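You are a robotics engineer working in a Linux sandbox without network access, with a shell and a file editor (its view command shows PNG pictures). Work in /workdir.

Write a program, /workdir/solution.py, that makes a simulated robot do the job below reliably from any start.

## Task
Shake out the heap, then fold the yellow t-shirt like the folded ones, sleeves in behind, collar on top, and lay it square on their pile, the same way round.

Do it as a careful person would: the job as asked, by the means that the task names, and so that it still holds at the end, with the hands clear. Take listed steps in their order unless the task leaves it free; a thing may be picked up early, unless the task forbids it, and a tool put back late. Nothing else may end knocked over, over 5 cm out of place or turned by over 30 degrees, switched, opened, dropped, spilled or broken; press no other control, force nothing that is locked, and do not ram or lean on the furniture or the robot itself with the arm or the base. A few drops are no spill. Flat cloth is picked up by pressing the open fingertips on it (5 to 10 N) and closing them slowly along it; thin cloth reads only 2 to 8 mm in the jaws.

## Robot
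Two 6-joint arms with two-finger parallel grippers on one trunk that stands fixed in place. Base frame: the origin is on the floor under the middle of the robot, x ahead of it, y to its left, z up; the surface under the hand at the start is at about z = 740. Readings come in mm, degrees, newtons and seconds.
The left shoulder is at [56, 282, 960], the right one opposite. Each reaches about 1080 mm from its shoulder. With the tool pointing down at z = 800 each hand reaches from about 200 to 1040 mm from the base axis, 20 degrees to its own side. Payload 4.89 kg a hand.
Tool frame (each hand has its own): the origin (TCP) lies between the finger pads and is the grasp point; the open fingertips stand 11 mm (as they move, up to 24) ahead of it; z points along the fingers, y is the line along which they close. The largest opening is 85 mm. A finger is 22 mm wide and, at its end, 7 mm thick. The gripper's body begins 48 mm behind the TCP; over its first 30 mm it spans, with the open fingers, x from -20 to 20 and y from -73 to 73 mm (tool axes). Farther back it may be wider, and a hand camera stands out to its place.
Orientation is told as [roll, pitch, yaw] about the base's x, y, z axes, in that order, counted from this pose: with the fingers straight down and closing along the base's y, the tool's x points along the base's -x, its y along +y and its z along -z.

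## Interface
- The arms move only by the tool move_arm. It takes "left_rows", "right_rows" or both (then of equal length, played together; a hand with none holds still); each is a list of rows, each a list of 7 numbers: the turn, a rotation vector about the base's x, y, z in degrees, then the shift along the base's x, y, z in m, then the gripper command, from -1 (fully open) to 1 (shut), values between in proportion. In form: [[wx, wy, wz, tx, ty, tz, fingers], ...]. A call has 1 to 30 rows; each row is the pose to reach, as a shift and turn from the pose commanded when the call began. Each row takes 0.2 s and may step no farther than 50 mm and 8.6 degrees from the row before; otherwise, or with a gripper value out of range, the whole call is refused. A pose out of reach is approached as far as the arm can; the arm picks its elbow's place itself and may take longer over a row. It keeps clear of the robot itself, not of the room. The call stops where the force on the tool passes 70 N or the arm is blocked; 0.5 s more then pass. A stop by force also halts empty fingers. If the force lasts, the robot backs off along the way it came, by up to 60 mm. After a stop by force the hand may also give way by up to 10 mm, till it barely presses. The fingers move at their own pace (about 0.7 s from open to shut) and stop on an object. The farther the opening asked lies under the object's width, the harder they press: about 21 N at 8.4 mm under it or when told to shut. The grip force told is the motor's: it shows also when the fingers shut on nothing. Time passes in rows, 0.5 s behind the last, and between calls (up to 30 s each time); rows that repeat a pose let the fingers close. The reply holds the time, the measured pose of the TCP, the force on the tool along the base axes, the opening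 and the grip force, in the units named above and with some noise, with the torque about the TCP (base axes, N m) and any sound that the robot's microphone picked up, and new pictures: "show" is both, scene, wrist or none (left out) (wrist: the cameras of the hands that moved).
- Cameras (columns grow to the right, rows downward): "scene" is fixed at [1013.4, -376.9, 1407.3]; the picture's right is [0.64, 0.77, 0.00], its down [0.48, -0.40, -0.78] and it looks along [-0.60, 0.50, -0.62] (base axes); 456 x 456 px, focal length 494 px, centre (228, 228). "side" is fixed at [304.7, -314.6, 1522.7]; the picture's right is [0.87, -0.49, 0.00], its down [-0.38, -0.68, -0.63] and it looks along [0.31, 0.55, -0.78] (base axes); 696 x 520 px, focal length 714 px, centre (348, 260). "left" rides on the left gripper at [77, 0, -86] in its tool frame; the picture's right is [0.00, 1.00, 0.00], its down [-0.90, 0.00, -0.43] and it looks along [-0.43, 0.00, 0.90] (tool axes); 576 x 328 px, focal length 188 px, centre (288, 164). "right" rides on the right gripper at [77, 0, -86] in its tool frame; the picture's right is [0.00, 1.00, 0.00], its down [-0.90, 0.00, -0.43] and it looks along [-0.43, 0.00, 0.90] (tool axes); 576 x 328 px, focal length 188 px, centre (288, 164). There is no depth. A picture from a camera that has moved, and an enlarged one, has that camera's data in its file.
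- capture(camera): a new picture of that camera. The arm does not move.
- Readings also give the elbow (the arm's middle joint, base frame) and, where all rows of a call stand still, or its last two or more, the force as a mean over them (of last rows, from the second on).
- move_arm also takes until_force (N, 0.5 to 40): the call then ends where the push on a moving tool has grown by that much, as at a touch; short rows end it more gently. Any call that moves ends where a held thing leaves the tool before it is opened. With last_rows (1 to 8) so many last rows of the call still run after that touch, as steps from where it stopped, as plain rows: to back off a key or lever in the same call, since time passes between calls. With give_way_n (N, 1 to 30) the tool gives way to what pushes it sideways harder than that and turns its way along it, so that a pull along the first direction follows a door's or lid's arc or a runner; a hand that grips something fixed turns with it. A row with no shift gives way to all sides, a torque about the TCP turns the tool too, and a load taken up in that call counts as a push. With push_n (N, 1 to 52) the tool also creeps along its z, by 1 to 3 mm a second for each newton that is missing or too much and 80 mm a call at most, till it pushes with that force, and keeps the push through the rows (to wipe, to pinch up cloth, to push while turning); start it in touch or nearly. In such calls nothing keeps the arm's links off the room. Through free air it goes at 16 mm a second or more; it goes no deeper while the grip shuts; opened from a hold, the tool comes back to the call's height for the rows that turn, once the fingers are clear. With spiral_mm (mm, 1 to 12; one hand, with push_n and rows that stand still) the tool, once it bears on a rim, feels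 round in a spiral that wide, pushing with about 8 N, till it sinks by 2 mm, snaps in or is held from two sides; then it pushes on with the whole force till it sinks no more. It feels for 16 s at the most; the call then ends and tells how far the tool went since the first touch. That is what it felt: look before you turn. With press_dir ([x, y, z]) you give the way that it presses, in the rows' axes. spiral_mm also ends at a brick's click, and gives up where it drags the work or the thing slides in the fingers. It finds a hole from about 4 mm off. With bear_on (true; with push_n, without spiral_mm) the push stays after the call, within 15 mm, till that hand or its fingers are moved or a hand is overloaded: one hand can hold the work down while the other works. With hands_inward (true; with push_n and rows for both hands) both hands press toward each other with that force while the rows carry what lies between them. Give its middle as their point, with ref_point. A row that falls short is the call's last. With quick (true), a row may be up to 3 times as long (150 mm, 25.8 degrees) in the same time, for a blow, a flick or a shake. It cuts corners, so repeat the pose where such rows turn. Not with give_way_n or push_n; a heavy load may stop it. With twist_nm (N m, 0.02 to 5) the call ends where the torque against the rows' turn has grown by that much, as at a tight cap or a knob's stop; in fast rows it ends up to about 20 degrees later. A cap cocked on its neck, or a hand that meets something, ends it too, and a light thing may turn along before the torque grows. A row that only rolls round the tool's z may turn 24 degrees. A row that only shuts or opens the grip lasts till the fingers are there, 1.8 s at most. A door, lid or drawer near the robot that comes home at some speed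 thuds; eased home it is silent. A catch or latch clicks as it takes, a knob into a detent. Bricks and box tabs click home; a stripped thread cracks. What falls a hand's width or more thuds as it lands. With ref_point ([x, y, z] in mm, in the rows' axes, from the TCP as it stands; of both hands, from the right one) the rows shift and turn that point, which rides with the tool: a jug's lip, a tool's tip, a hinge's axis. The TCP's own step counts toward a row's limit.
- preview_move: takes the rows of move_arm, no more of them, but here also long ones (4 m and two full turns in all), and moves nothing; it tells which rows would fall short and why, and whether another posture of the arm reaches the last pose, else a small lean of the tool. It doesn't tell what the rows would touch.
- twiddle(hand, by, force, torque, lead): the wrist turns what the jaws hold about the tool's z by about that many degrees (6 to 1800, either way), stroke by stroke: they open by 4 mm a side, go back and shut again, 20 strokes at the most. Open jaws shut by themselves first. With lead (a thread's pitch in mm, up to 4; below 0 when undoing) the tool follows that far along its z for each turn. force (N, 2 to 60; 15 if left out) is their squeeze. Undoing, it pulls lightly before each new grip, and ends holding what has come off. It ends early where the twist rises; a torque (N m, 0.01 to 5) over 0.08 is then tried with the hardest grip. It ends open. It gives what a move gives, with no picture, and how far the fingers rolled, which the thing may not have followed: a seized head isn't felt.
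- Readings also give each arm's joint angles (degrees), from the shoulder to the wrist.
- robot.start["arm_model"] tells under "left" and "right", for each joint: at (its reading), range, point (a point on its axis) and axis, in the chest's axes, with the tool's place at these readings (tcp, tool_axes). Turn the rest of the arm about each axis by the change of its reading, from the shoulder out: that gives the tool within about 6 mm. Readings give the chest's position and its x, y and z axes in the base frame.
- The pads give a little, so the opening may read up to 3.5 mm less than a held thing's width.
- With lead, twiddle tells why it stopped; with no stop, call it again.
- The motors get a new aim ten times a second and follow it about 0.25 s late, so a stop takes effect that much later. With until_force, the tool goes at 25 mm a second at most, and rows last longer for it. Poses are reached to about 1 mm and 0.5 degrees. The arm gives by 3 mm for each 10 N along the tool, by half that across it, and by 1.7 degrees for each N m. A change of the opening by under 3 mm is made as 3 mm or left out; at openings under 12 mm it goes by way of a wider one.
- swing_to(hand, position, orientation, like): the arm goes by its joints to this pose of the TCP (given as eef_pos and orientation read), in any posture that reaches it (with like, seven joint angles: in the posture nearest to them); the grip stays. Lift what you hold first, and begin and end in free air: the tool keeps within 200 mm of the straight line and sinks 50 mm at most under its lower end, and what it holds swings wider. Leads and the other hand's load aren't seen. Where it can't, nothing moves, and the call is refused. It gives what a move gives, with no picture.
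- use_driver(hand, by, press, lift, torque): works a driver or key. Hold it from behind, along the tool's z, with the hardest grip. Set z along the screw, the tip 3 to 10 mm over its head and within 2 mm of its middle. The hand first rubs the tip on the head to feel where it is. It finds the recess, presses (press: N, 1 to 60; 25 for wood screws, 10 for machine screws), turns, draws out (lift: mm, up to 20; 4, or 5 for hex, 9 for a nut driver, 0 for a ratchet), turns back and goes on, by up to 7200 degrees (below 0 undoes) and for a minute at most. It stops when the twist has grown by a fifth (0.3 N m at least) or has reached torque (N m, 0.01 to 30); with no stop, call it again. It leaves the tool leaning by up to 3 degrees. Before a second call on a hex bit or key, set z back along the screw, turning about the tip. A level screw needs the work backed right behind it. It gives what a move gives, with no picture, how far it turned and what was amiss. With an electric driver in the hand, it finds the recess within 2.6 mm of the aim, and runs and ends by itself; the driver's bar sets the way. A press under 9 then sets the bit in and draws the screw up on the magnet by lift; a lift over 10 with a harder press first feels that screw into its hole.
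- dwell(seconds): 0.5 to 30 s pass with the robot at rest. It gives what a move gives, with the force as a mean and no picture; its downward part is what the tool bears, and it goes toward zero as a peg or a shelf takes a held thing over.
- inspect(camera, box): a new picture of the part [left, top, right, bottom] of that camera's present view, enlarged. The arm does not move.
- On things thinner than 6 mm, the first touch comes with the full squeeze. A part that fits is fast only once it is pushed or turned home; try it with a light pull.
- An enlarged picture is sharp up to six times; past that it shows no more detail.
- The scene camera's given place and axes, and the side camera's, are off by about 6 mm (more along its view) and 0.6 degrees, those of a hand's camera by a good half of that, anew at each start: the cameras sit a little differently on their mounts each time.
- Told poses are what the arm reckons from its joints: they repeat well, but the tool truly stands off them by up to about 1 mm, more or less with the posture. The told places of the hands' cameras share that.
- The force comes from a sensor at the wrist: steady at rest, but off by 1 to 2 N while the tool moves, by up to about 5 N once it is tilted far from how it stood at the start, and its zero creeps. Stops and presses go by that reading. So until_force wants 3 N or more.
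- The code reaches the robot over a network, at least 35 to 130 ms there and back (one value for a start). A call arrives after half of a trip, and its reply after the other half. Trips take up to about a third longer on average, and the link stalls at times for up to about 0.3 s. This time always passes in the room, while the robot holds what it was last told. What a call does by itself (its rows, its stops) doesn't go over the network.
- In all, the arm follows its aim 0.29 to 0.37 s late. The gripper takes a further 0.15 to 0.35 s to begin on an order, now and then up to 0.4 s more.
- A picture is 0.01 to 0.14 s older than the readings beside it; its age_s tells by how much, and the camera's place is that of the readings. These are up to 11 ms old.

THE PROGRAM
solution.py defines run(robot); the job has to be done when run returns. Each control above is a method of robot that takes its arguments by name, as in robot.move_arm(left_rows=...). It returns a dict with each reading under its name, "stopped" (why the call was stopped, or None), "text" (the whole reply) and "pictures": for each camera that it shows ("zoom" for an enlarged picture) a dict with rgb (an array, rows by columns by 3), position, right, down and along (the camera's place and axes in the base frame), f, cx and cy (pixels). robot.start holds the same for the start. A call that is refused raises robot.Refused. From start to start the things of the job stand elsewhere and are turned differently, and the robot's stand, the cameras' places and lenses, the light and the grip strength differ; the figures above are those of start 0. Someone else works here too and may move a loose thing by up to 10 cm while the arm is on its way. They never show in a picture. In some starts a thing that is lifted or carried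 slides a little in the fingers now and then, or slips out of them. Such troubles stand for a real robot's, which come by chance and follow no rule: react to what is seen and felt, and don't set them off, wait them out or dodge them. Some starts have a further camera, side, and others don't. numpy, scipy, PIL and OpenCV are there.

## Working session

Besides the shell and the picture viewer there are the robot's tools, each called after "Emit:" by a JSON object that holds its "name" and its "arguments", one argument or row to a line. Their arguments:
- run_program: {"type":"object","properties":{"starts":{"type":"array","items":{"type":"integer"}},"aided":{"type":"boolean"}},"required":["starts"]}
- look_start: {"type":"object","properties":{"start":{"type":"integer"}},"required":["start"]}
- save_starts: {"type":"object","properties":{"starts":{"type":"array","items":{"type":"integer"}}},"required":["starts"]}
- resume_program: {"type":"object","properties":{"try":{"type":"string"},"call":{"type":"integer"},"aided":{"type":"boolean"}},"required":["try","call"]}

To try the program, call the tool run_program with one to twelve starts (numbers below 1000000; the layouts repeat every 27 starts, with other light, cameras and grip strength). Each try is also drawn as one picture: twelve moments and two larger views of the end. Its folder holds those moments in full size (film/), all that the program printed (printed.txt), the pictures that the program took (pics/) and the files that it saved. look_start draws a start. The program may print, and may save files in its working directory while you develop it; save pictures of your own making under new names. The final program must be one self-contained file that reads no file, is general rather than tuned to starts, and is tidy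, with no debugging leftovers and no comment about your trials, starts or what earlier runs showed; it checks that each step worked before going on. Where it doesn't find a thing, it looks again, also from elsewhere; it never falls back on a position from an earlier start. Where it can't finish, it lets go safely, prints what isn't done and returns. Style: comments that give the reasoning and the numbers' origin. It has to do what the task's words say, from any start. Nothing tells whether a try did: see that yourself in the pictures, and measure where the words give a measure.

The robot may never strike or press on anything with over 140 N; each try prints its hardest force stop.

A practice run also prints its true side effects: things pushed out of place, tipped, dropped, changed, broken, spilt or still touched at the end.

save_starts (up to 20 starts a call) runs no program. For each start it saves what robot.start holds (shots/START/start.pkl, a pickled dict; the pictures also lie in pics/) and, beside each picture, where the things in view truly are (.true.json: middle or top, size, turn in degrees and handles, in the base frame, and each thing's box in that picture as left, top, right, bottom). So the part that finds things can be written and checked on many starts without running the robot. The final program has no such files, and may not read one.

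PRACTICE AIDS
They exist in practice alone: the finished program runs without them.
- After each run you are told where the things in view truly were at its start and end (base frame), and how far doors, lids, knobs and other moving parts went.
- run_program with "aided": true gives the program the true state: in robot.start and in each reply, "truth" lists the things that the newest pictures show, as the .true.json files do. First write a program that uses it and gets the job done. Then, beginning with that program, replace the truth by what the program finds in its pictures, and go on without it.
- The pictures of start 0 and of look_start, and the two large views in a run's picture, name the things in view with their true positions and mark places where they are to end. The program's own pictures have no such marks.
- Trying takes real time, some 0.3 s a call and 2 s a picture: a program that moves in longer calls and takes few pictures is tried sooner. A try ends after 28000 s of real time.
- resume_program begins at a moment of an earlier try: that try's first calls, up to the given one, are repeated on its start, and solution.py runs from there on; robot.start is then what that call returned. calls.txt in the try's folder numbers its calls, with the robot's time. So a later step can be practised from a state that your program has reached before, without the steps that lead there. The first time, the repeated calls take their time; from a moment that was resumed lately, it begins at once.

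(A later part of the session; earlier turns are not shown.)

View /workdir/dev/sheet0.png

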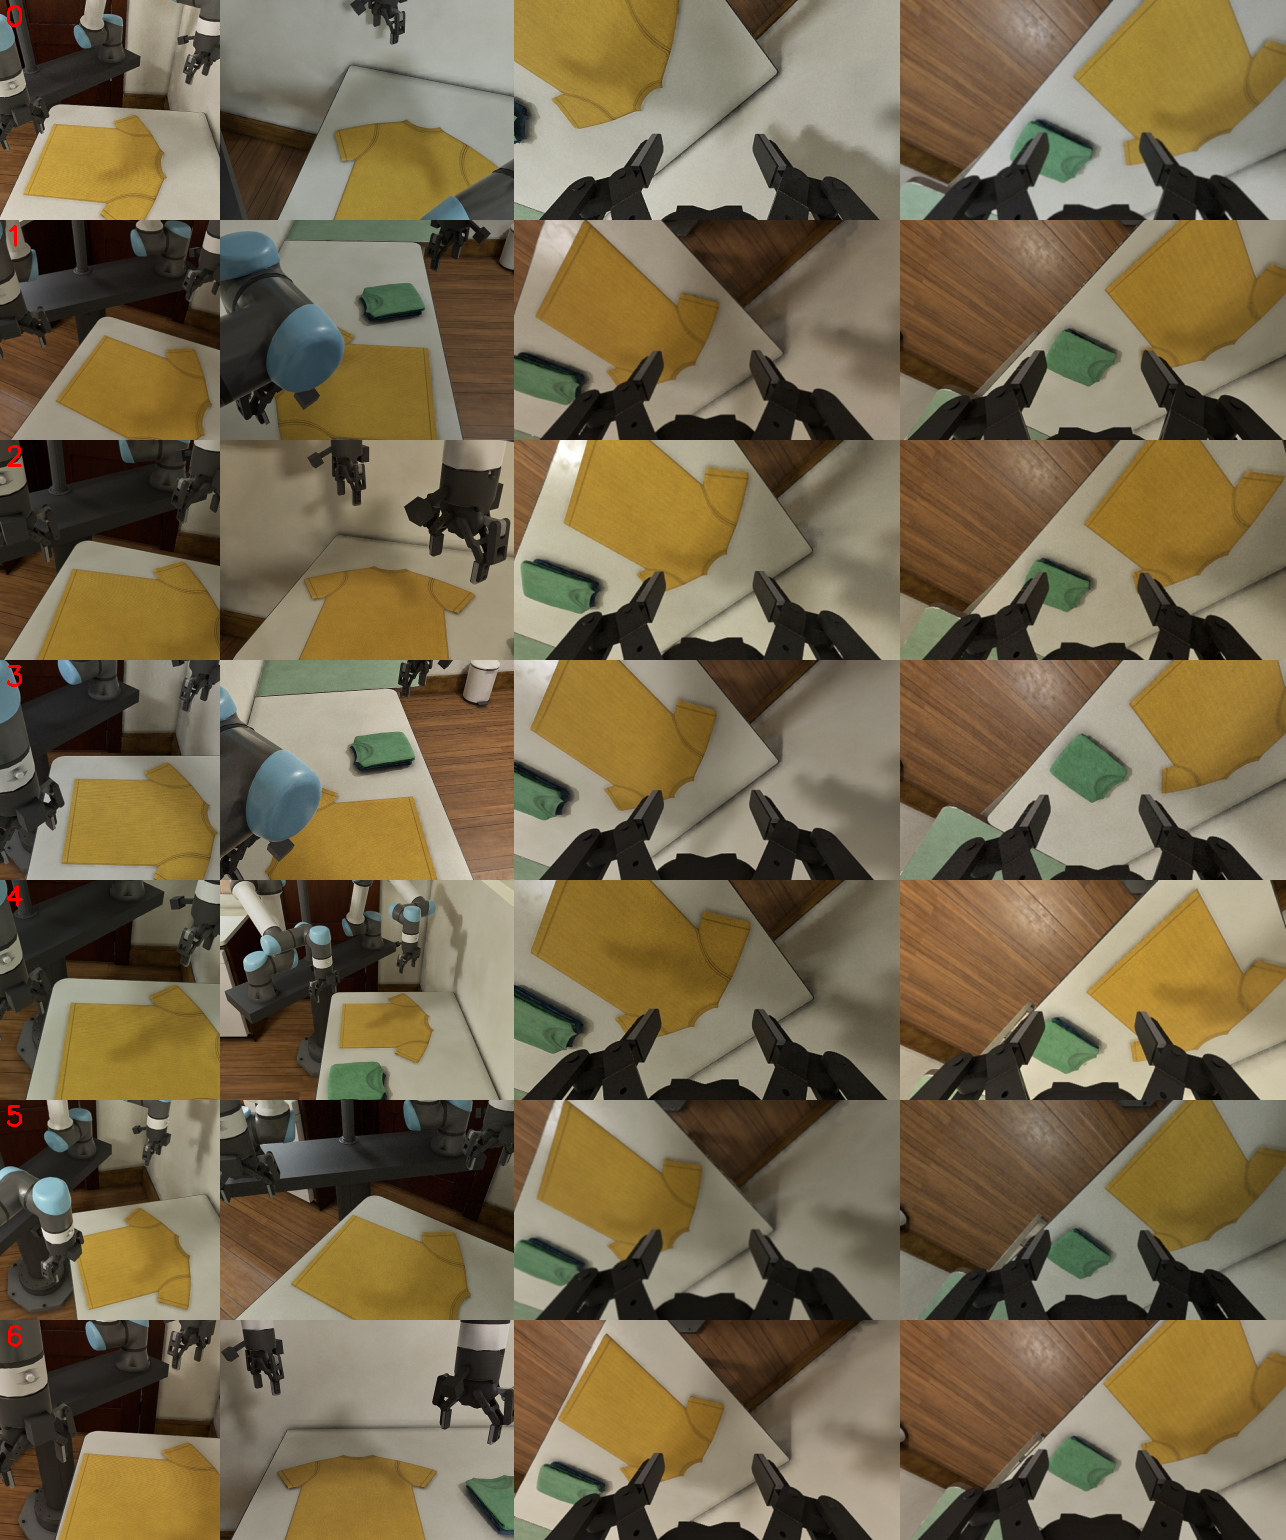

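View /workdir/dev/sheet1.png

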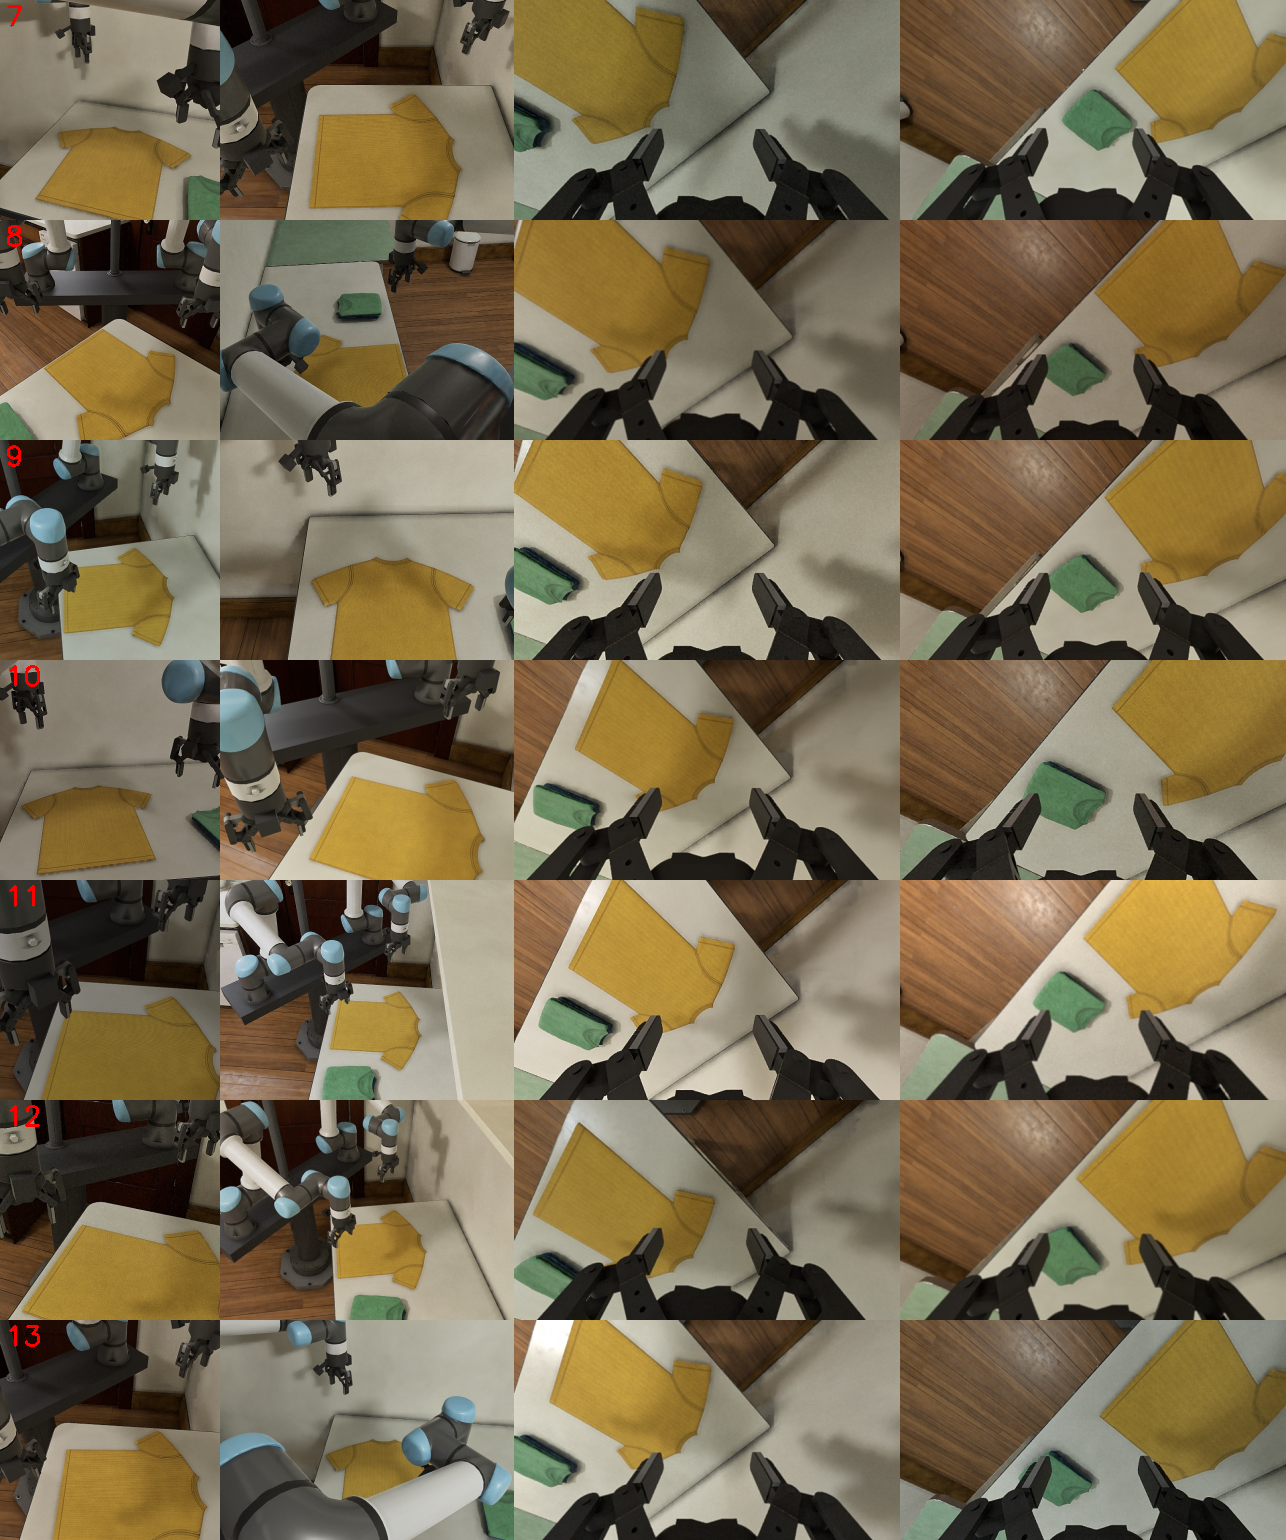

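```bash
cd /workdir; python3 -c "
import cv2,numpy as np
a=cv2.imread('dev/sheet2.png');b=cv2.imread('dev/sheet3.png')
a=cv2.resize(a,None,fx=.6,fy=.6,interpolation=cv2.INTER_AREA);b=cv2.resize(b,None,fx=.6,fy=.6,interpolation=cv2.INTER_AREA)
b=np.pad(b,((0,a.shape[0]-b.shape[0]),(0,0),(0,0)))
cv2.imwrite('dev/sheet23.png',np.hstack([a,b]))"
cat > solution.py <<'E'
import numpy as np, time
def run(robot):
    print(robot.start.get('truth'))
    print([a for a in dir(robot) if not a.startswith('_')])
    r=robot.dwell(seconds=3)
    print(r['text']); print(r.keys())
    rows=[[0,0,0,0,0,0.04*(i+1),-1] for i in range(4)]
    rowsl=[[0,0,0,-0.02*(i+1),-0.04*(i+1),0.04*(i+1),-1] for i in range(4)]
    r=robot.move_arm(left_rows=rowsl,right_rows=rows,show='both')
    print(r['text']); print(r.keys())
    r=robot.inspect(camera='right',box=[180,130,330,260])
    print(r['text']); print({k:v if k!='rgb' else v.shape for k,v in r['pictures']['zoom'].items()})
    r=robot.preview_move(left_rows=[[0,0,0,0.3,-0.6,-0.4,-1]])
    print(r)
E
```

```text
(no output)
```

View /workdir/dev/sheet23.png

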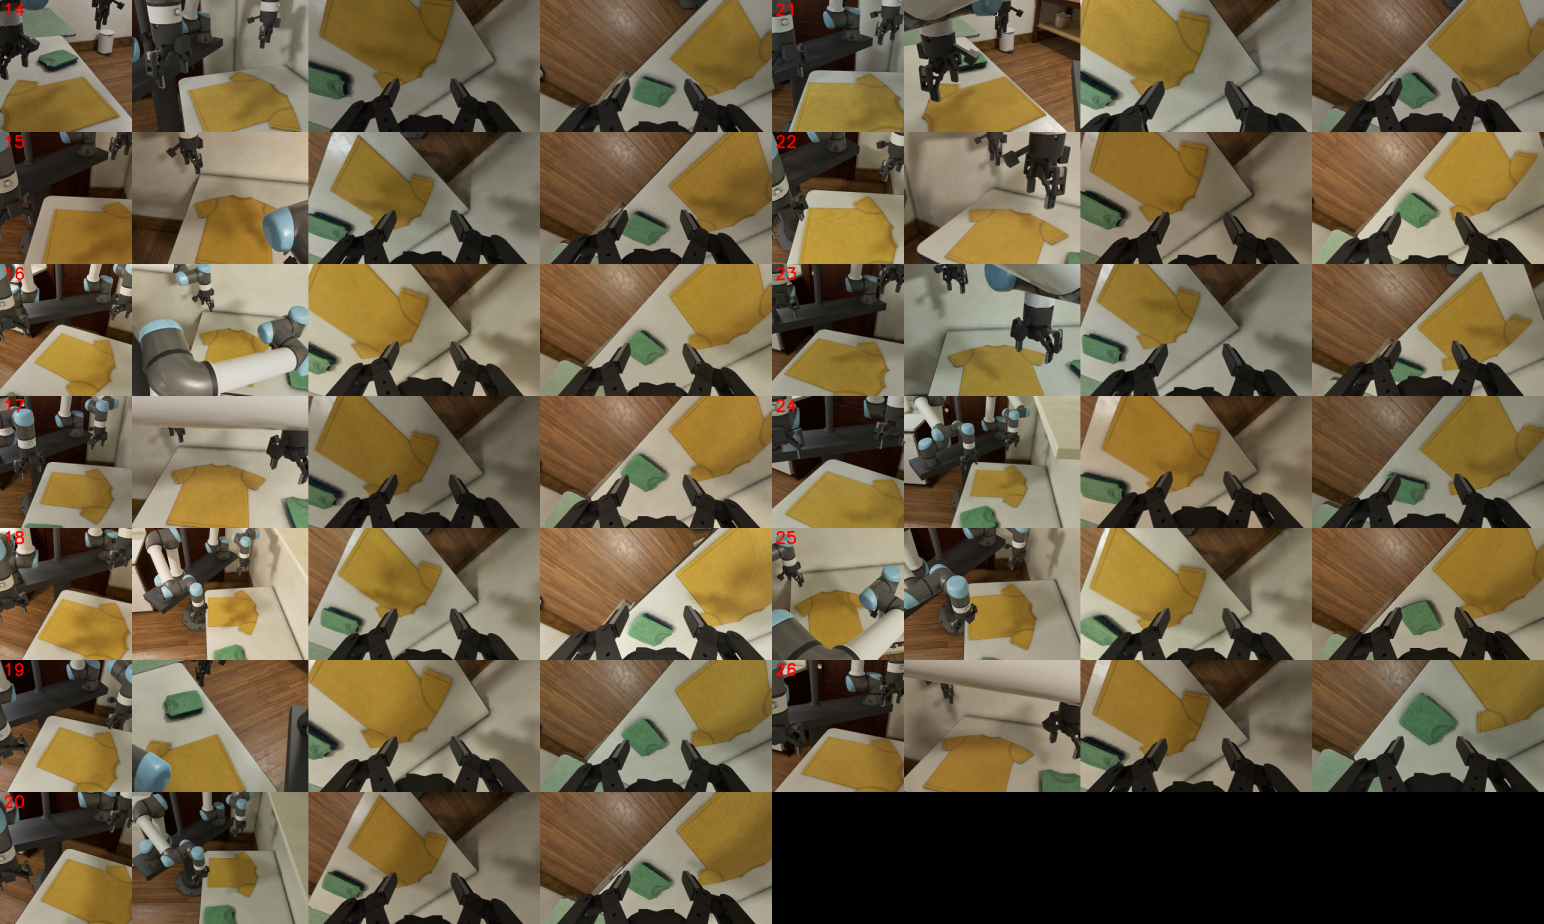

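Emit:
{"name": "run_program", "arguments": {
  "starts": [0],
  "aided": true
}}

```text
start 0: the program crashed; ended at 4 s after 2 calls; force stops 0; side effects: none; picture: runs/004_start0/film.png
truly, at the start (base frame, mm): yellow t-shirt middle [579.0, -50.0, 742.0], its own corners (two of the hem, then the upper outer ends) [[529.0, -331.0, 742.0], [297.0, -92.0, 742.0], [486.0, 211.0, 743.0], [837.0, -151.0, 743.0]], the middle of its top edge [725.0, 91.0, 742.0], 100% lying open; folded green t-shirt middle [764.0, -405.0, 771.0], turned -34.0 degrees; folded blue t-shirt middle [773.0, -395.0, 750.0], turned -37.0 degrees
truly, at the end (base frame, mm): yellow t-shirt middle [579.0, -50.0, 742.0], its own corners (two of the hem, then the upper outer ends) [[529.0, -331.0, 742.0], [297.0, -92.0, 742.0], [486.0, 211.0, 743.0], [837.0, -151.0, 743.0]], the middle of its top edge [725.0, 91.0, 742.0], 100% lying open; folded green t-shirt middle [764.0, -405.0, 771.0], turned -34.0 degrees; folded blue t-shirt middle [773.0, -395.0, 750.0], turned -37.0 degrees
[{'name': 'yellow t-shirt', 'centre': [579.0, -50.0, 742.0], 'corners': [[486.0, 211.0, 743.0], [297.0, -92.0, 742.0], [529.0, -331.0, 742.0], [837.0, -151.0, 743.0]], 'top_z': 748.0, 'own_corners': [[529.0, -331.0, 742.0], [297.0, -92.0, 742.0], [486.0, 211.0, 743.0], [837.0, -151.0, 743.0]], 'lies_open': 1.0, 'neck': [725.0, 91.0, 742.0]}, {'name': 'folded green t-shirt', 'centre': [764.0, -405.0, 771.0], 'size': [189.0, 229.0, 21.0], 'yaw': -34.0, 'tilt': 0, 'foot_top_z': [761.0, 782.0]}, {'name': 'folded blue t-shirt', 'centre': [773.0, -395.0, 750.0], 'size': [189.0, 229.0, 21.0], 'yaw': -37.0, 'tilt': 0, 'foot_top_z': [738.0, 762.0]}]
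['Refused', 'start']
time_s: 3.6
left_eef_pos: [680.6, 268.2, 1009.2]
left_orientation: [0.0, 0.0, 0.0]
left_ft_force: [0.0, 0.0, -0.1]
left_mean force: [0.02, -0.02, -0.07]
left_moment: [0.0, 0.0, 0.0]
left_finger_gap: 85.3
left_finger_force: 0.0
left_joint angles: [1.6, 20.3, 0.0, 85.5, 105.8, 90.0, 1.6]
left_elbow: [208.1, 409.2, 1358.0]
right_eef_pos: [545.1, -280.3, 977.2]
right_orientation: [0.0, -0.1, 0.0]
right_ft_force: [0.1, -0.2, 0.2]
right_mean force: [-0.08, -0.12, 0.08]
right_moment: [0.03, 0.01, 0.0]
right_finger_gap: 85.3
right_finger_force: 0.1
right_joint angles: [0.6, 4.1, 0.0, 110.7, 115.0, 90.0, 0.7]
right_elbow: [90.0, -413.1, 1384.0]
chest position: [-0.0, -0.1, 959.9]
chest axes: [[1.0, 0.0, 0.0], [0.0, 1.0, 0.0], [0.0, 0.0, 1.0]]
dict_keys(['stopped', 'text', 'time_s', 'left_eef_pos', 'left_orientation', 'left_ft_force', 'left_mean force', 'left_moment', 'left_finger_gap', 'left_finger_force', 'left_joint angles', 'left_elbow', 'right_eef_pos', 'right_orientation', 'right_ft_force', 'right_mean force', 'right_moment', 'right_finger_gap', 'right_finger_force', 'right_joint angles', 'right_elbow', 'chest position', 'chest axes', 'truth', 'pictures'])
Traceback (most recent call last):
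  File "solution.py", line 9, in run
    r=robot.move_arm(left_rows=rowsl,right_rows=rows,show='both')
Refused: row 1 steps farther than a row can; nothing moved
```

```bash
cd /workdir; cat > dev/vis.py <<'E'
import numpy as np, cv2, json, pickle
def load(png):
    d=json.load(open(png[:-4]+'.json')); d['rgb']=cv2.imread(png)[:,:,::-1].copy(); return d
def proj(pic,P):
    P=np.asarray(P,float); d=P-np.array(pic['position'])
    z=d@np.array(pic['along'])
    return np.stack([pic['cx']+pic['f']*(d@np.array(pic['right']))/z, pic['cy']+pic['f']*(d@np.array(pic['down']))/z],-1), z
def back(pic,uv,z):
    uv=np.asarray(uv,float)
    d=np.array(pic['along'])+((uv[...,0:1]-pic['cx'])*np.array(pic['right'])+(uv[...,1:2]-pic['cy'])*np.array(pic['down']))/pic['f']
    p=np.array(pic['position']); return p+d*((z-p[2])/d[...,2:3])
def ortho(pic,c,ang,w,h,res,z):
    # picture's up is direction ang (deg), centre c
    a=np.radians(ang); up=np.array([np.cos(a),np.sin(a)]); rt=np.array([up[1],-up[0]])
    X,Y=np.meshgrid((np.arange(int(w/res))+.5)*res-w/2, h/2-(np.arange(int(h/res))+.5)*res)
    P=np.concatenate([np.array(c)[:2]+X[...,None]*rt+Y[...,None]*up, np.full(X.shape+(1,),z)],-1)
    uv,zz=proj(pic,P); uv[zz<=0]=-10
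    return cv2.remap(pic['rgb'],(uv[...,0]-.5).astype('f4'),(uv[...,1]-.5).astype('f4'),cv2.INTER_CUBIC)
def save(n,im): cv2.imwrite(n,im[:,:,::-1])
E
python3 - <<'E'
import sys; sys.path.insert(0,'dev')
from vis import *
ims=[]
for s in (6,11):
    d=pickle.load(open(f'shots/{s}/start.pkl','rb'))
    row=[]
    for c in ['left','right','side']:
        im=ortho(d['pictures'][c],(700,-100),45,1400,1000,2.5,742)
        row.append(im)
    ims.append(np.hstack(row))
save('dev/o.png',np.vstack(ims))
E
```

```text
(no output)
```

View /workdir/dev/o.png

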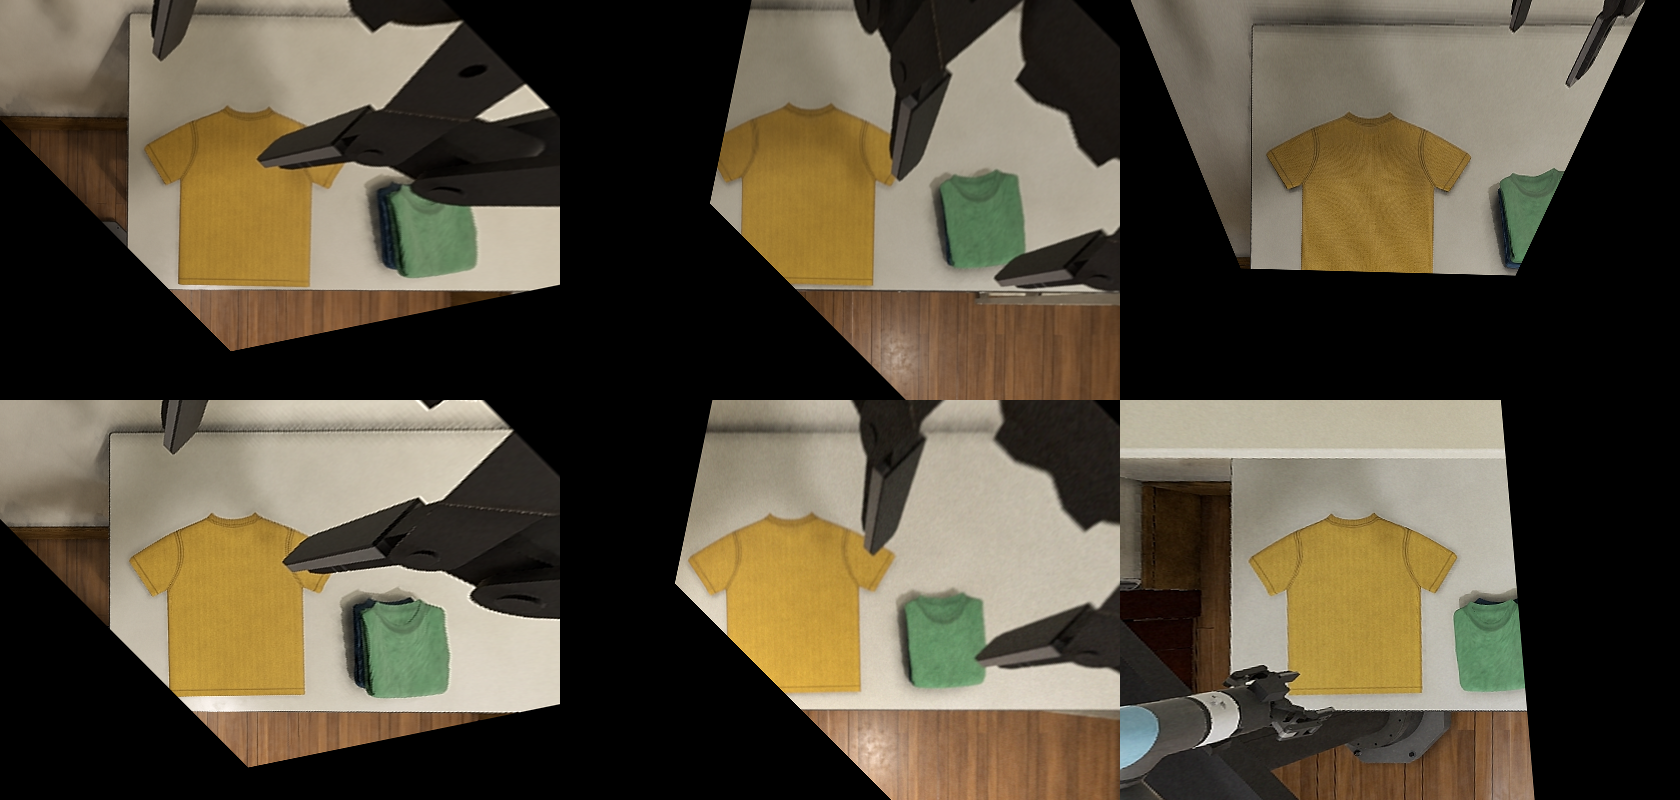

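View /workdir/runs/004_start0/film.png

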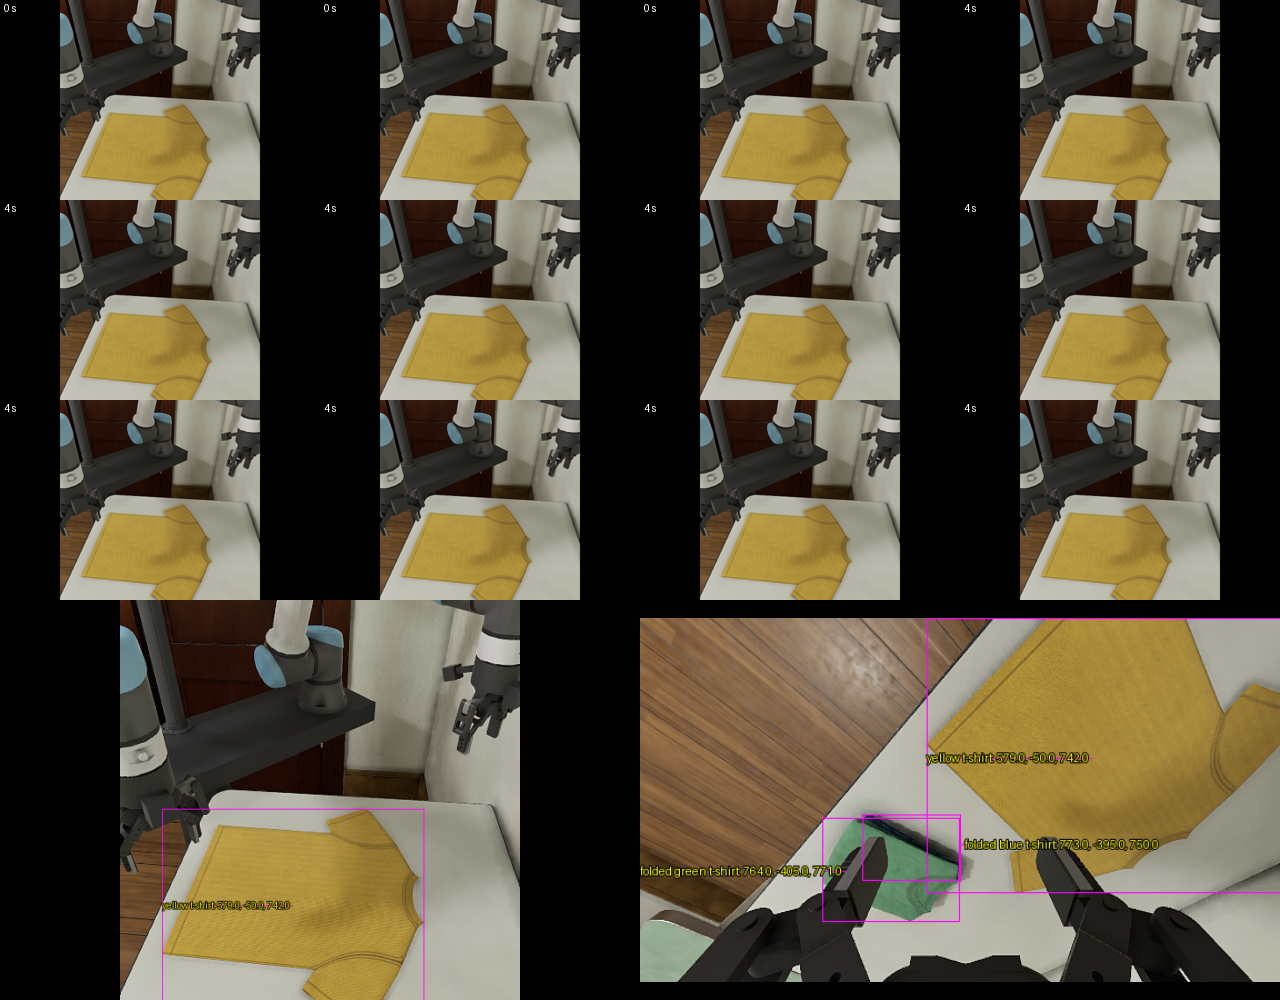

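```bash
cd /workdir; python3 - <<'E'
import sys; sys.path.insert(0,'dev')
from vis import *
ims=[]
for s in (11,17,24,26):
    d=pickle.load(open(f'shots/{s}/start.pkl','rb'))
    p=d['pictures']['side']; ims.append(p['rgb']); print(s,{k:v for k,v in p.items() if k!='rgb'})
save('dev/o.png',np.vstack([np.hstack(ims[:2]),np.hstack(ims[2:])]))
E
```

```text
11 {'position': array([1348.8, -719.5, 1964.5]), 'right': array([0.6451, 0.7641, 0.    ]), 'down': array([ 0.5287, -0.4464, -0.722 ]), 'along': array([-0.5516,  0.4658, -0.6919]), 'f': 714.3, 'cx': 348.0, 'cy': 260.0, 'age_s': 0.082}
17 {'position': array([ 247.2, -580.3, 1350. ]), 'right': array([ 0.7713, -0.6364,  0.    ]), 'down': array([-0.3533, -0.4282, -0.8317]), 'along': array([ 0.5294,  0.6415, -0.5552]), 'f': 714.3, 'cx': 348.0, 'cy': 260.0, 'age_s': 0.022}
24 {'position': array([1436.2, -843.5, 1727.2]), 'right': array([0.6361, 0.7716, 0.    ]), 'down': array([ 0.4334, -0.3573, -0.8274]), 'along': array([-0.6384,  0.5263, -0.5617]), 'f': 714.3, 'cx': 348.0, 'cy': 260.0, 'age_s': 0.036}
26 {'position': array([ 320.5, -640.8, 1326.9]), 'right': array([ 0.8848, -0.466 ,  0.    ]), 'down': array([-0.2307, -0.438 , -0.8689]), 'along': array([ 0.4049,  0.7688, -0.495 ]), 'f': 713.9, 'cx': 348.0, 'cy': 260.0, 'age_s': 0.117}
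```

View /workdir/dev/o.png

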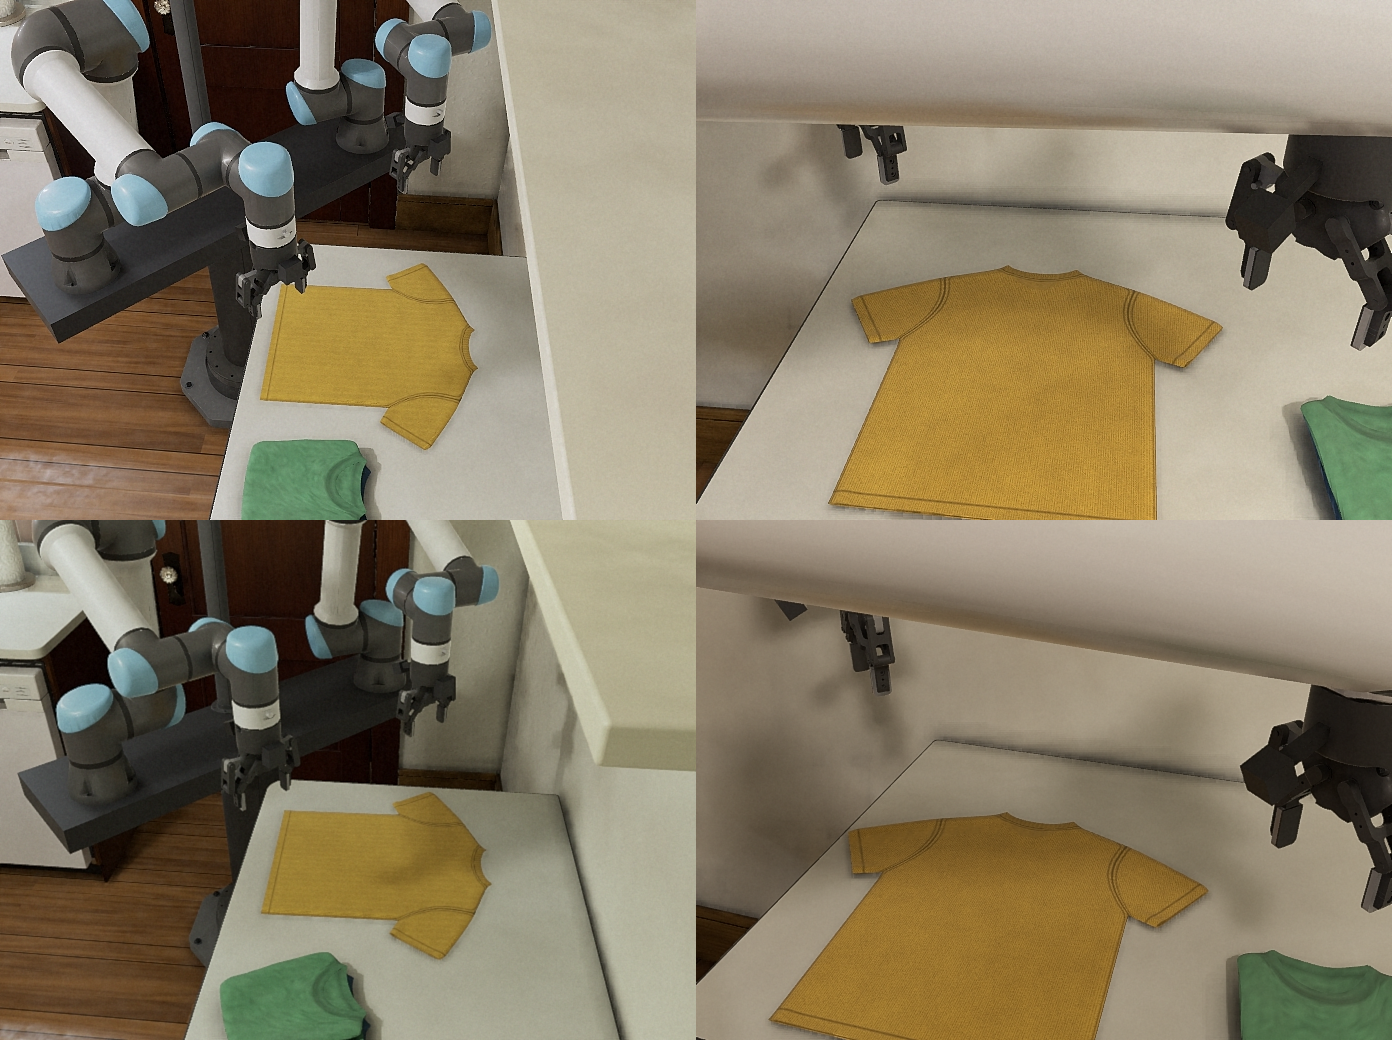

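```bash
cd /workdir; python3 - <<'E'
import sys; sys.path.insert(0,'dev')
from vis import *
for s,edge,shelf in ((11,[(525,257)],[(497,10),(573,515)]),(24,[(559,275),(620,515)],[(525,5),(610,205)])):
    d=pickle.load(open(f'shots/{s}/start.pkl','rb'))
    p=d['pictures']['side']
    e=back(p,np.array(edge,float),740); print(s,e)
    n=np.array([np.cos(np.radians(45.5)),np.sin(np.radians(45.5))])
    if s==11:
        e=back(d['pictures']['left'],np.array([[423,177.]]),740); print(e)
    for z in (1200,1300,1400,1500,1600):
        q=back(p,np.array(shelf,float),z); print(z,q[:,:2].round(), ((e[0,:2]-q[:,:2])@n).round())
E
```

```text
11 [[648.50045542 448.38021441 740.        ]]
[[695.14359308 490.14224432 740.        ]]
1200 [[ 301.  641.]
 [1220. -279.]] [169. 181.]
1300 [[ 438.  463.]
 [1237. -337.]] [200. 210.]
1400 [[ 575.  285.]
 [1254. -394.]] [231. 239.]
1500 [[ 712.  107.]
 [1271. -452.]] [261. 268.]
1600 [[ 849.  -71.]
 [1288. -509.]] [292. 298.]
24 [[ 683.70911636  429.50403434  740.        ]
 [1158.08389846  -45.78649792  740.        ]]
1200 [[178. 829.]
 [972.  42.]] [69. 74.]
1300 [[ 417.  512.]
 [1060. -126.]] [128. 132.]
1400 [[ 655.  195.]
 [1148. -294.]] [187. 190.]
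1500 [[ 894. -123.]
 [1236. -462.]] [246. 248.]
1600 [[1133. -440.]
 [1324. -630.]] [305. 307.]
```

```bash
cd /workdir; cat > dev/lib0.py <<'E'
import numpy as np, time, cv2
from scipy.spatial.transform import Rotation as Rot, Slerp
R0=np.diag([-1.,1.,-1.])
Z=np.array([0,0,1.])
def rot(axis,deg): 
    a=np.asarray(axis,float); return Rot.from_rotvec(a/np.linalg.norm(a)*np.radians(deg)).as_matrix()
def down(yaw): return rot(Z,yaw)@R0
def gcmd(gap): return float(np.clip(1-2*gap/85.,-1,1))
class Bot:
    def __init__(s,robot):
        s.r=robot; s.last=robot.start; s.t0=time.time(); s.n=0
        s.cmd={h:s.meas(h) for h in ('left','right')}
        s.gap={h:(85. if s.last[h+'_finger_gap']>80 else (0. if s.last[h+'_finger_force']>5 else s.last[h+'_finger_gap'])) for h in ('left','right')}
    def meas(s,h):
        return np.array(s.last[h+'_eef_pos'],float), Rot.from_euler('xyz',s.last[h+'_orientation'],degrees=True).as_matrix()@R0
    def log(s,tag):
        L=s.last
        print(f"[{time.time()-s.t0:6.0f}r {L['time_s']:6.1f}s] {tag} stop={L['stopped']}")
        for h in ('left','right'):
            print('     ',h,L[h+'_eef_pos'],L[h+'_orientation'],'F',L[h+'_ft_force'],'gap',L[h+'_finger_gap'],L[h+'_finger_force'])
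    def play(s,paths,tag='',resync=False,**kw):
        n=max(len(p) for p in paths.values())
        paths={h:list(p)+[p[-1]]*(n-len(p)) for h,p in paths.items()}
        for i in range(0,n,30):
            args={}
            for h,p in paths.items():
                p0,Q0=s.cmd[h]
                args[h+'_rows']=[[*map(float,Rot.from_matrix(R@Q0.T).as_rotvec(degrees=True)),*map(float,(q-p0)/1000),gcmd(g)] for q,R,g in p[i:i+30]]
            s.last=s.r.move_arm(**args,**kw)
            for h,p in paths.items():
                q,R,g=p[i:i+30][-1]; s.gap[h]=g
                m=s.meas(h)
                if s.last['stopped'] or resync or np.linalg.norm(m[0]-q)>6: s.cmd[h]=m
                else: s.cmd[h]=(q,R)
            if s.last['stopped']: break
        s.log(tag)
        extra=[l for l in s.last['text'].split('\n') if not l.startswith(('left_','right_','chest','time_s'))]
        if extra: print('      >>',extra)
        return s.last
    def go(s,goals,step=45.,turn=8.,tag='',**kw):
        """goals: hand -> list of (pos,R,gap) waypoints"""
        paths={h:[] for h in goals}; cur={h:(*s.cmd[h],s.gap[h]) for h in goals}
        for k in range(max(len(g) for g in goals.values())):
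            nxt={h:g[min(k,len(g)-1)] for h,g in goals.items()}
            nxt={h:tuple(cur[h][j] if w[j] is None else w[j] for j in range(3)) for h,w in nxt.items()}
            n=1
            for h in goals:
                n=max(n,np.linalg.norm(nxt[h][0]-cur[h][0])/step,np.degrees(Rot.from_matrix(nxt[h][1]@cur[h][1].T).magnitude())/turn)
            n=int(np.ceil(n))
            for h in goals:
                rv=Rot.from_matrix(nxt[h][1]@cur[h][1].T).as_rotvec()
                for i in range(1,n+1):
                    t=i/n
                    paths[h].append((cur[h][0]+(np.asarray(nxt[h][0],float)-cur[h][0])*t,Rot.from_rotvec(rv*t).as_matrix()@cur[h][1],cur[h][2]+(nxt[h][2]-cur[h][2])*t))
            cur=nxt
        return s.play(paths,tag,**kw)
    def snap(s,*cams):
        for c in cams: s.r.capture(camera=c)
    def truth(s,name='yellow'):
        for t in s.last.get('truth',[]):
            if name in t['name']: return t
class Frame:
    def __init__(s,o,v):
        s.o=np.array([o[0],o[1],0.]); s.v=np.array([v[0],v[1],0.]); s.v/=np.linalg.norm(s.v); s.u=np.cross(s.v,Z)
        s.yaw=np.degrees(np.arctan2(s.v[1],s.v[0]))
    def __call__(s,u,v,z): return s.o+u*s.u+v*s.v+z*Z
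    def inv(s,p): 
        d=np.asarray(p,float)-s.o; return np.stack([d@s.u,d@s.v,d@Z],-1)
def shirt_frame(t):
    c=np.array(t['own_corners']); o=(c[0]+c[1])/2
    return Frame(o,np.array(t['neck'])-o)
E
cat > dev/e1.py <<'E'
def run(robot):
    b=Bot(robot); F=shirt_frame(b.truth()); print(F.o,F.yaw)
    print(F.inv(b.truth()['own_corners']))
    R=down(F.yaw)
    g=40
    b.go({'right':[(F(-145,35,900),R,g),(F(-145,35,775),R,g)],'left':[(F(-215,335,900),R,g),(F(-215,335,775),R,g)]},tag='above')
    for h in ('left','right'):
        p=b.cmd[h][0]
        b.go({h:[(p-30*Z,None,None)]},step=4,until_force=5,tag='touch')
    b.snap('left','right')
    paths={h:[(*b.cmd[h],x) for x in np.linspace(g,0,9)[1:]]+[(*b.cmd[h],0)]*2 for h in ('left','right')}
    b.play(paths,tag='pinch',push_n=7,resync=True)
    b.snap('left','right')
    b.go({h:[(b.cmd[h][0]+30*Z+10*F.u,None,None)] for h in ('left','right')},step=10,tag='lift',show='both')
    print(b.truth())
E
cat dev/lib0.py dev/e1.py > solution.py
```

```text
(no output)
```

Emit:
{"name": "run_program", "arguments": {
  "starts": [7],
  "aided": true
}}

```text
start 7: the program ran to its end; ended at 16 s after 9 calls; force stops 0; side effects: kid tee is still touched; picture: runs/005_start7/film.png
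truly, at the start (base frame, mm): yellow t-shirt middle [627.0, -6.0, 742.0], its own corners (two of the hem, then the upper outer ends) [[588.0, -289.0, 742.0], [347.0, -59.0, 742.0], [524.0, 251.0, 743.0], [889.0, -98.0, 743.0]], the middle of its top edge [767.0, 140.0, 742.0], 100% lying open; folded green t-shirt middle [777.0, -338.0, 771.0], turned -44.0 degrees; folded blue t-shirt middle [791.0, -336.0, 750.0], turned -47.0 degrees
truly, at the end (base frame, mm): yellow t-shirt middle [617.0, 2.0, 745.0], its own corners (two of the hem, then the upper outer ends) [[575.0, -278.0, 742.0], [368.0, -68.0, 768.0], [552.0, 227.0, 756.0], [877.0, -87.0, 742.0]], the middle of its top edge [754.0, 150.0, 742.0], 99% lying open
, 46.2] F [0.1, -0.4, 0.5] gap 40.5 0.1
      right [386.3, -48.5, 775.6] [0.0, 0.1, 46.3] F [-0.3, 0.2, 0.2] gap 40.5 0.1
      >> ["left joints allow a turn about the tool's z of: [230.0, -120.0]", "right joints allow a turn about the tool's z of: [180.0, -160.0]"]
[     8r    4.9s] touch stop=stopped in row 5 (left hand): the force on the tool changed by as much as was asked; the commanded pose now lies on the row's line, as far along as the tool got
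      left [543.1, 216.8, 765.1] [0.1, 0.2, 46.2] F [-0.9, 0.5, 1.8] gap 40.5 0.2
      right [386.6, -48.9, 775.7] [0.0, 0.0, 46.3] F [-0.5, 0.4, -0.2] gap 40.5 0.0
      >> ["left joints allow a turn about the tool's z of: [230.0, -120.0]", "stopped in row 5 (left hand): the force on the tool changed by as much as was asked; the commanded pose now lies on the row's line, as far along as the tool got"]
[    17r    6.5s] touch stop=stopped in row 5 (right hand): the force on the tool changed by as much as was asked; the commanded pose now lies on the row's line, as far along as the tool got
      left [543.0, 216.8, 765.4] [0.1, 0.2, 46.2] F [-0.3, 0.5, 0.5] gap 40.5 0.2
      right [386.7, -48.9, 764.8] [-0.1, 0.0, 46.3] F [-1.0, -0.1, 2.3] gap 40.5 0.5
      >> ["right joints allow a turn about the tool's z of: [180.0, -160.0]", "stopped in row 5 (right hand): the force on the tool changed by as much as was asked; the commanded pose now lies on the row's line, as far along as the tool got"]
[    76r   14.6s] pinch stop=None
      left [543.7, 216.6, 766.4] [-0.2, 0.1, 46.1] F [-1.2, 0.8, 7.9] gap 4.8 2.4
      right [387.2, -48.9, 766.3] [-0.2, -0.4, 46.2] F [1.0, 0.1, 6.8] gap 5.5 3.6
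      >> ["left joints allow a turn about the tool's z of: [230.0, -120.0]", "right joints allow a turn about the tool's z of: [180.0, -160.0]"]
[    95r   16.2s] lift stop=None
      left [550.2, 209.6, 793.4] [-0.1, 0.1, 46.2] F [-0.7, -0.4, -0.7] gap 3.5 23.3
      right [393.5, -55.9, 793.0] [-0.2, -0.2, 46.2] F [-0.3, -0.1, -0.8] gap 3.5 23.6
      >> ["left joints allow a turn about the tool's z of: [230.0, -120.0]", "right joints allow a turn about the tool's z of: [190.0, -160.0]"]
{'name': 'yellow t-shirt', 'centre': [617.0, 2.0, 745.0], 'corners': [[587.0, 240.0, 756.0], [368.0, -68.0, 768.0], [575.0, -278.0, 742.0], [877.0, -87.0, 742.0]], 'top_z': 785.0, 'own_corners': [[575.0, -278.0, 742.0], [368.0, -68.0, 768.0], [552.0, 226.0, 756.0], [877.0, -87.0, 742.0]], 'lies_open': 0.99, 'neck': [754.0, 150.0, 742.0]}
```

```bash
cd /workdir; ls runs/005_start7 runs/005_start7/*; cat runs/005_start7/calls.txt | cut -c1-200; cat > dev/m.py <<'E'
import sys,cv2,numpy as np,glob
# montage: m.py cols height files...
cols=int(sys.argv[1]); h=int(sys.argv[2]); fs=sys.argv[3:]
ims=[]
for f in fs:
    im=cv2.imread(f); im=cv2.resize(im,(int(im.shape[1]*h/im.shape[0]),h),interpolation=cv2.INTER_AREA if h<im.shape[0] else cv2.INTER_CUBIC)
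    cv2.putText(im,f.split('/')[-1][:-4],(3,14),0,0.45,(0,0,255),1); ims.append(im)
rows=[np.hstack(ims[i:i+cols]) for i in range(0,len(ims),cols)]
W=max(r.shape[1] for r in rows)
cv2.imwrite('/workdir/dev/o.png',np.vstack([np.pad(r,((0,0),(0,W-r.shape[1]),(0,0))) for r in rows]))
E
python3 dev/m.py 2 328 $(ls runs/005_start7/pics/*.png | grep -v 000_)
```

```text
runs/005_start7/calls.txt
runs/005_start7/film.png
runs/005_start7/printed.txt
runs/005_start7/solution.py

runs/005_start7:
calls.txt
film
film.png
pics
printed.txt
solution.py

runs/005_start7/film:
00_0s.png
01_0s.png
02_6s.png
03_6s.png
04_6s.png
05_15s.png
06_15s.png
07_16s.png
08_16s.png
09_16s.png
10_16s.png
11_16s.png

runs/005_start7/pics:
000_left.json
000_left.png
000_right.json
000_right.png
000_scene.json
000_scene.png
000_side.json
000_side.png
005_left.json
005_left.png
006_right.json
006_right.png
009_left.json
009_left.png
010_right.json
010_right.png
011_left.json
011_left.png
011_right.json
011_right.png
011_scene.json
011_scene.png
1 3.3 s move_arm
2 4.9 s move_arm
3 6.5 s move_arm
4 6.5 s capture
5 6.5 s capture
6 14.6 s move_arm
7 14.7 s capture
8 14.7 s capture
9 16.2 s move_arm
```

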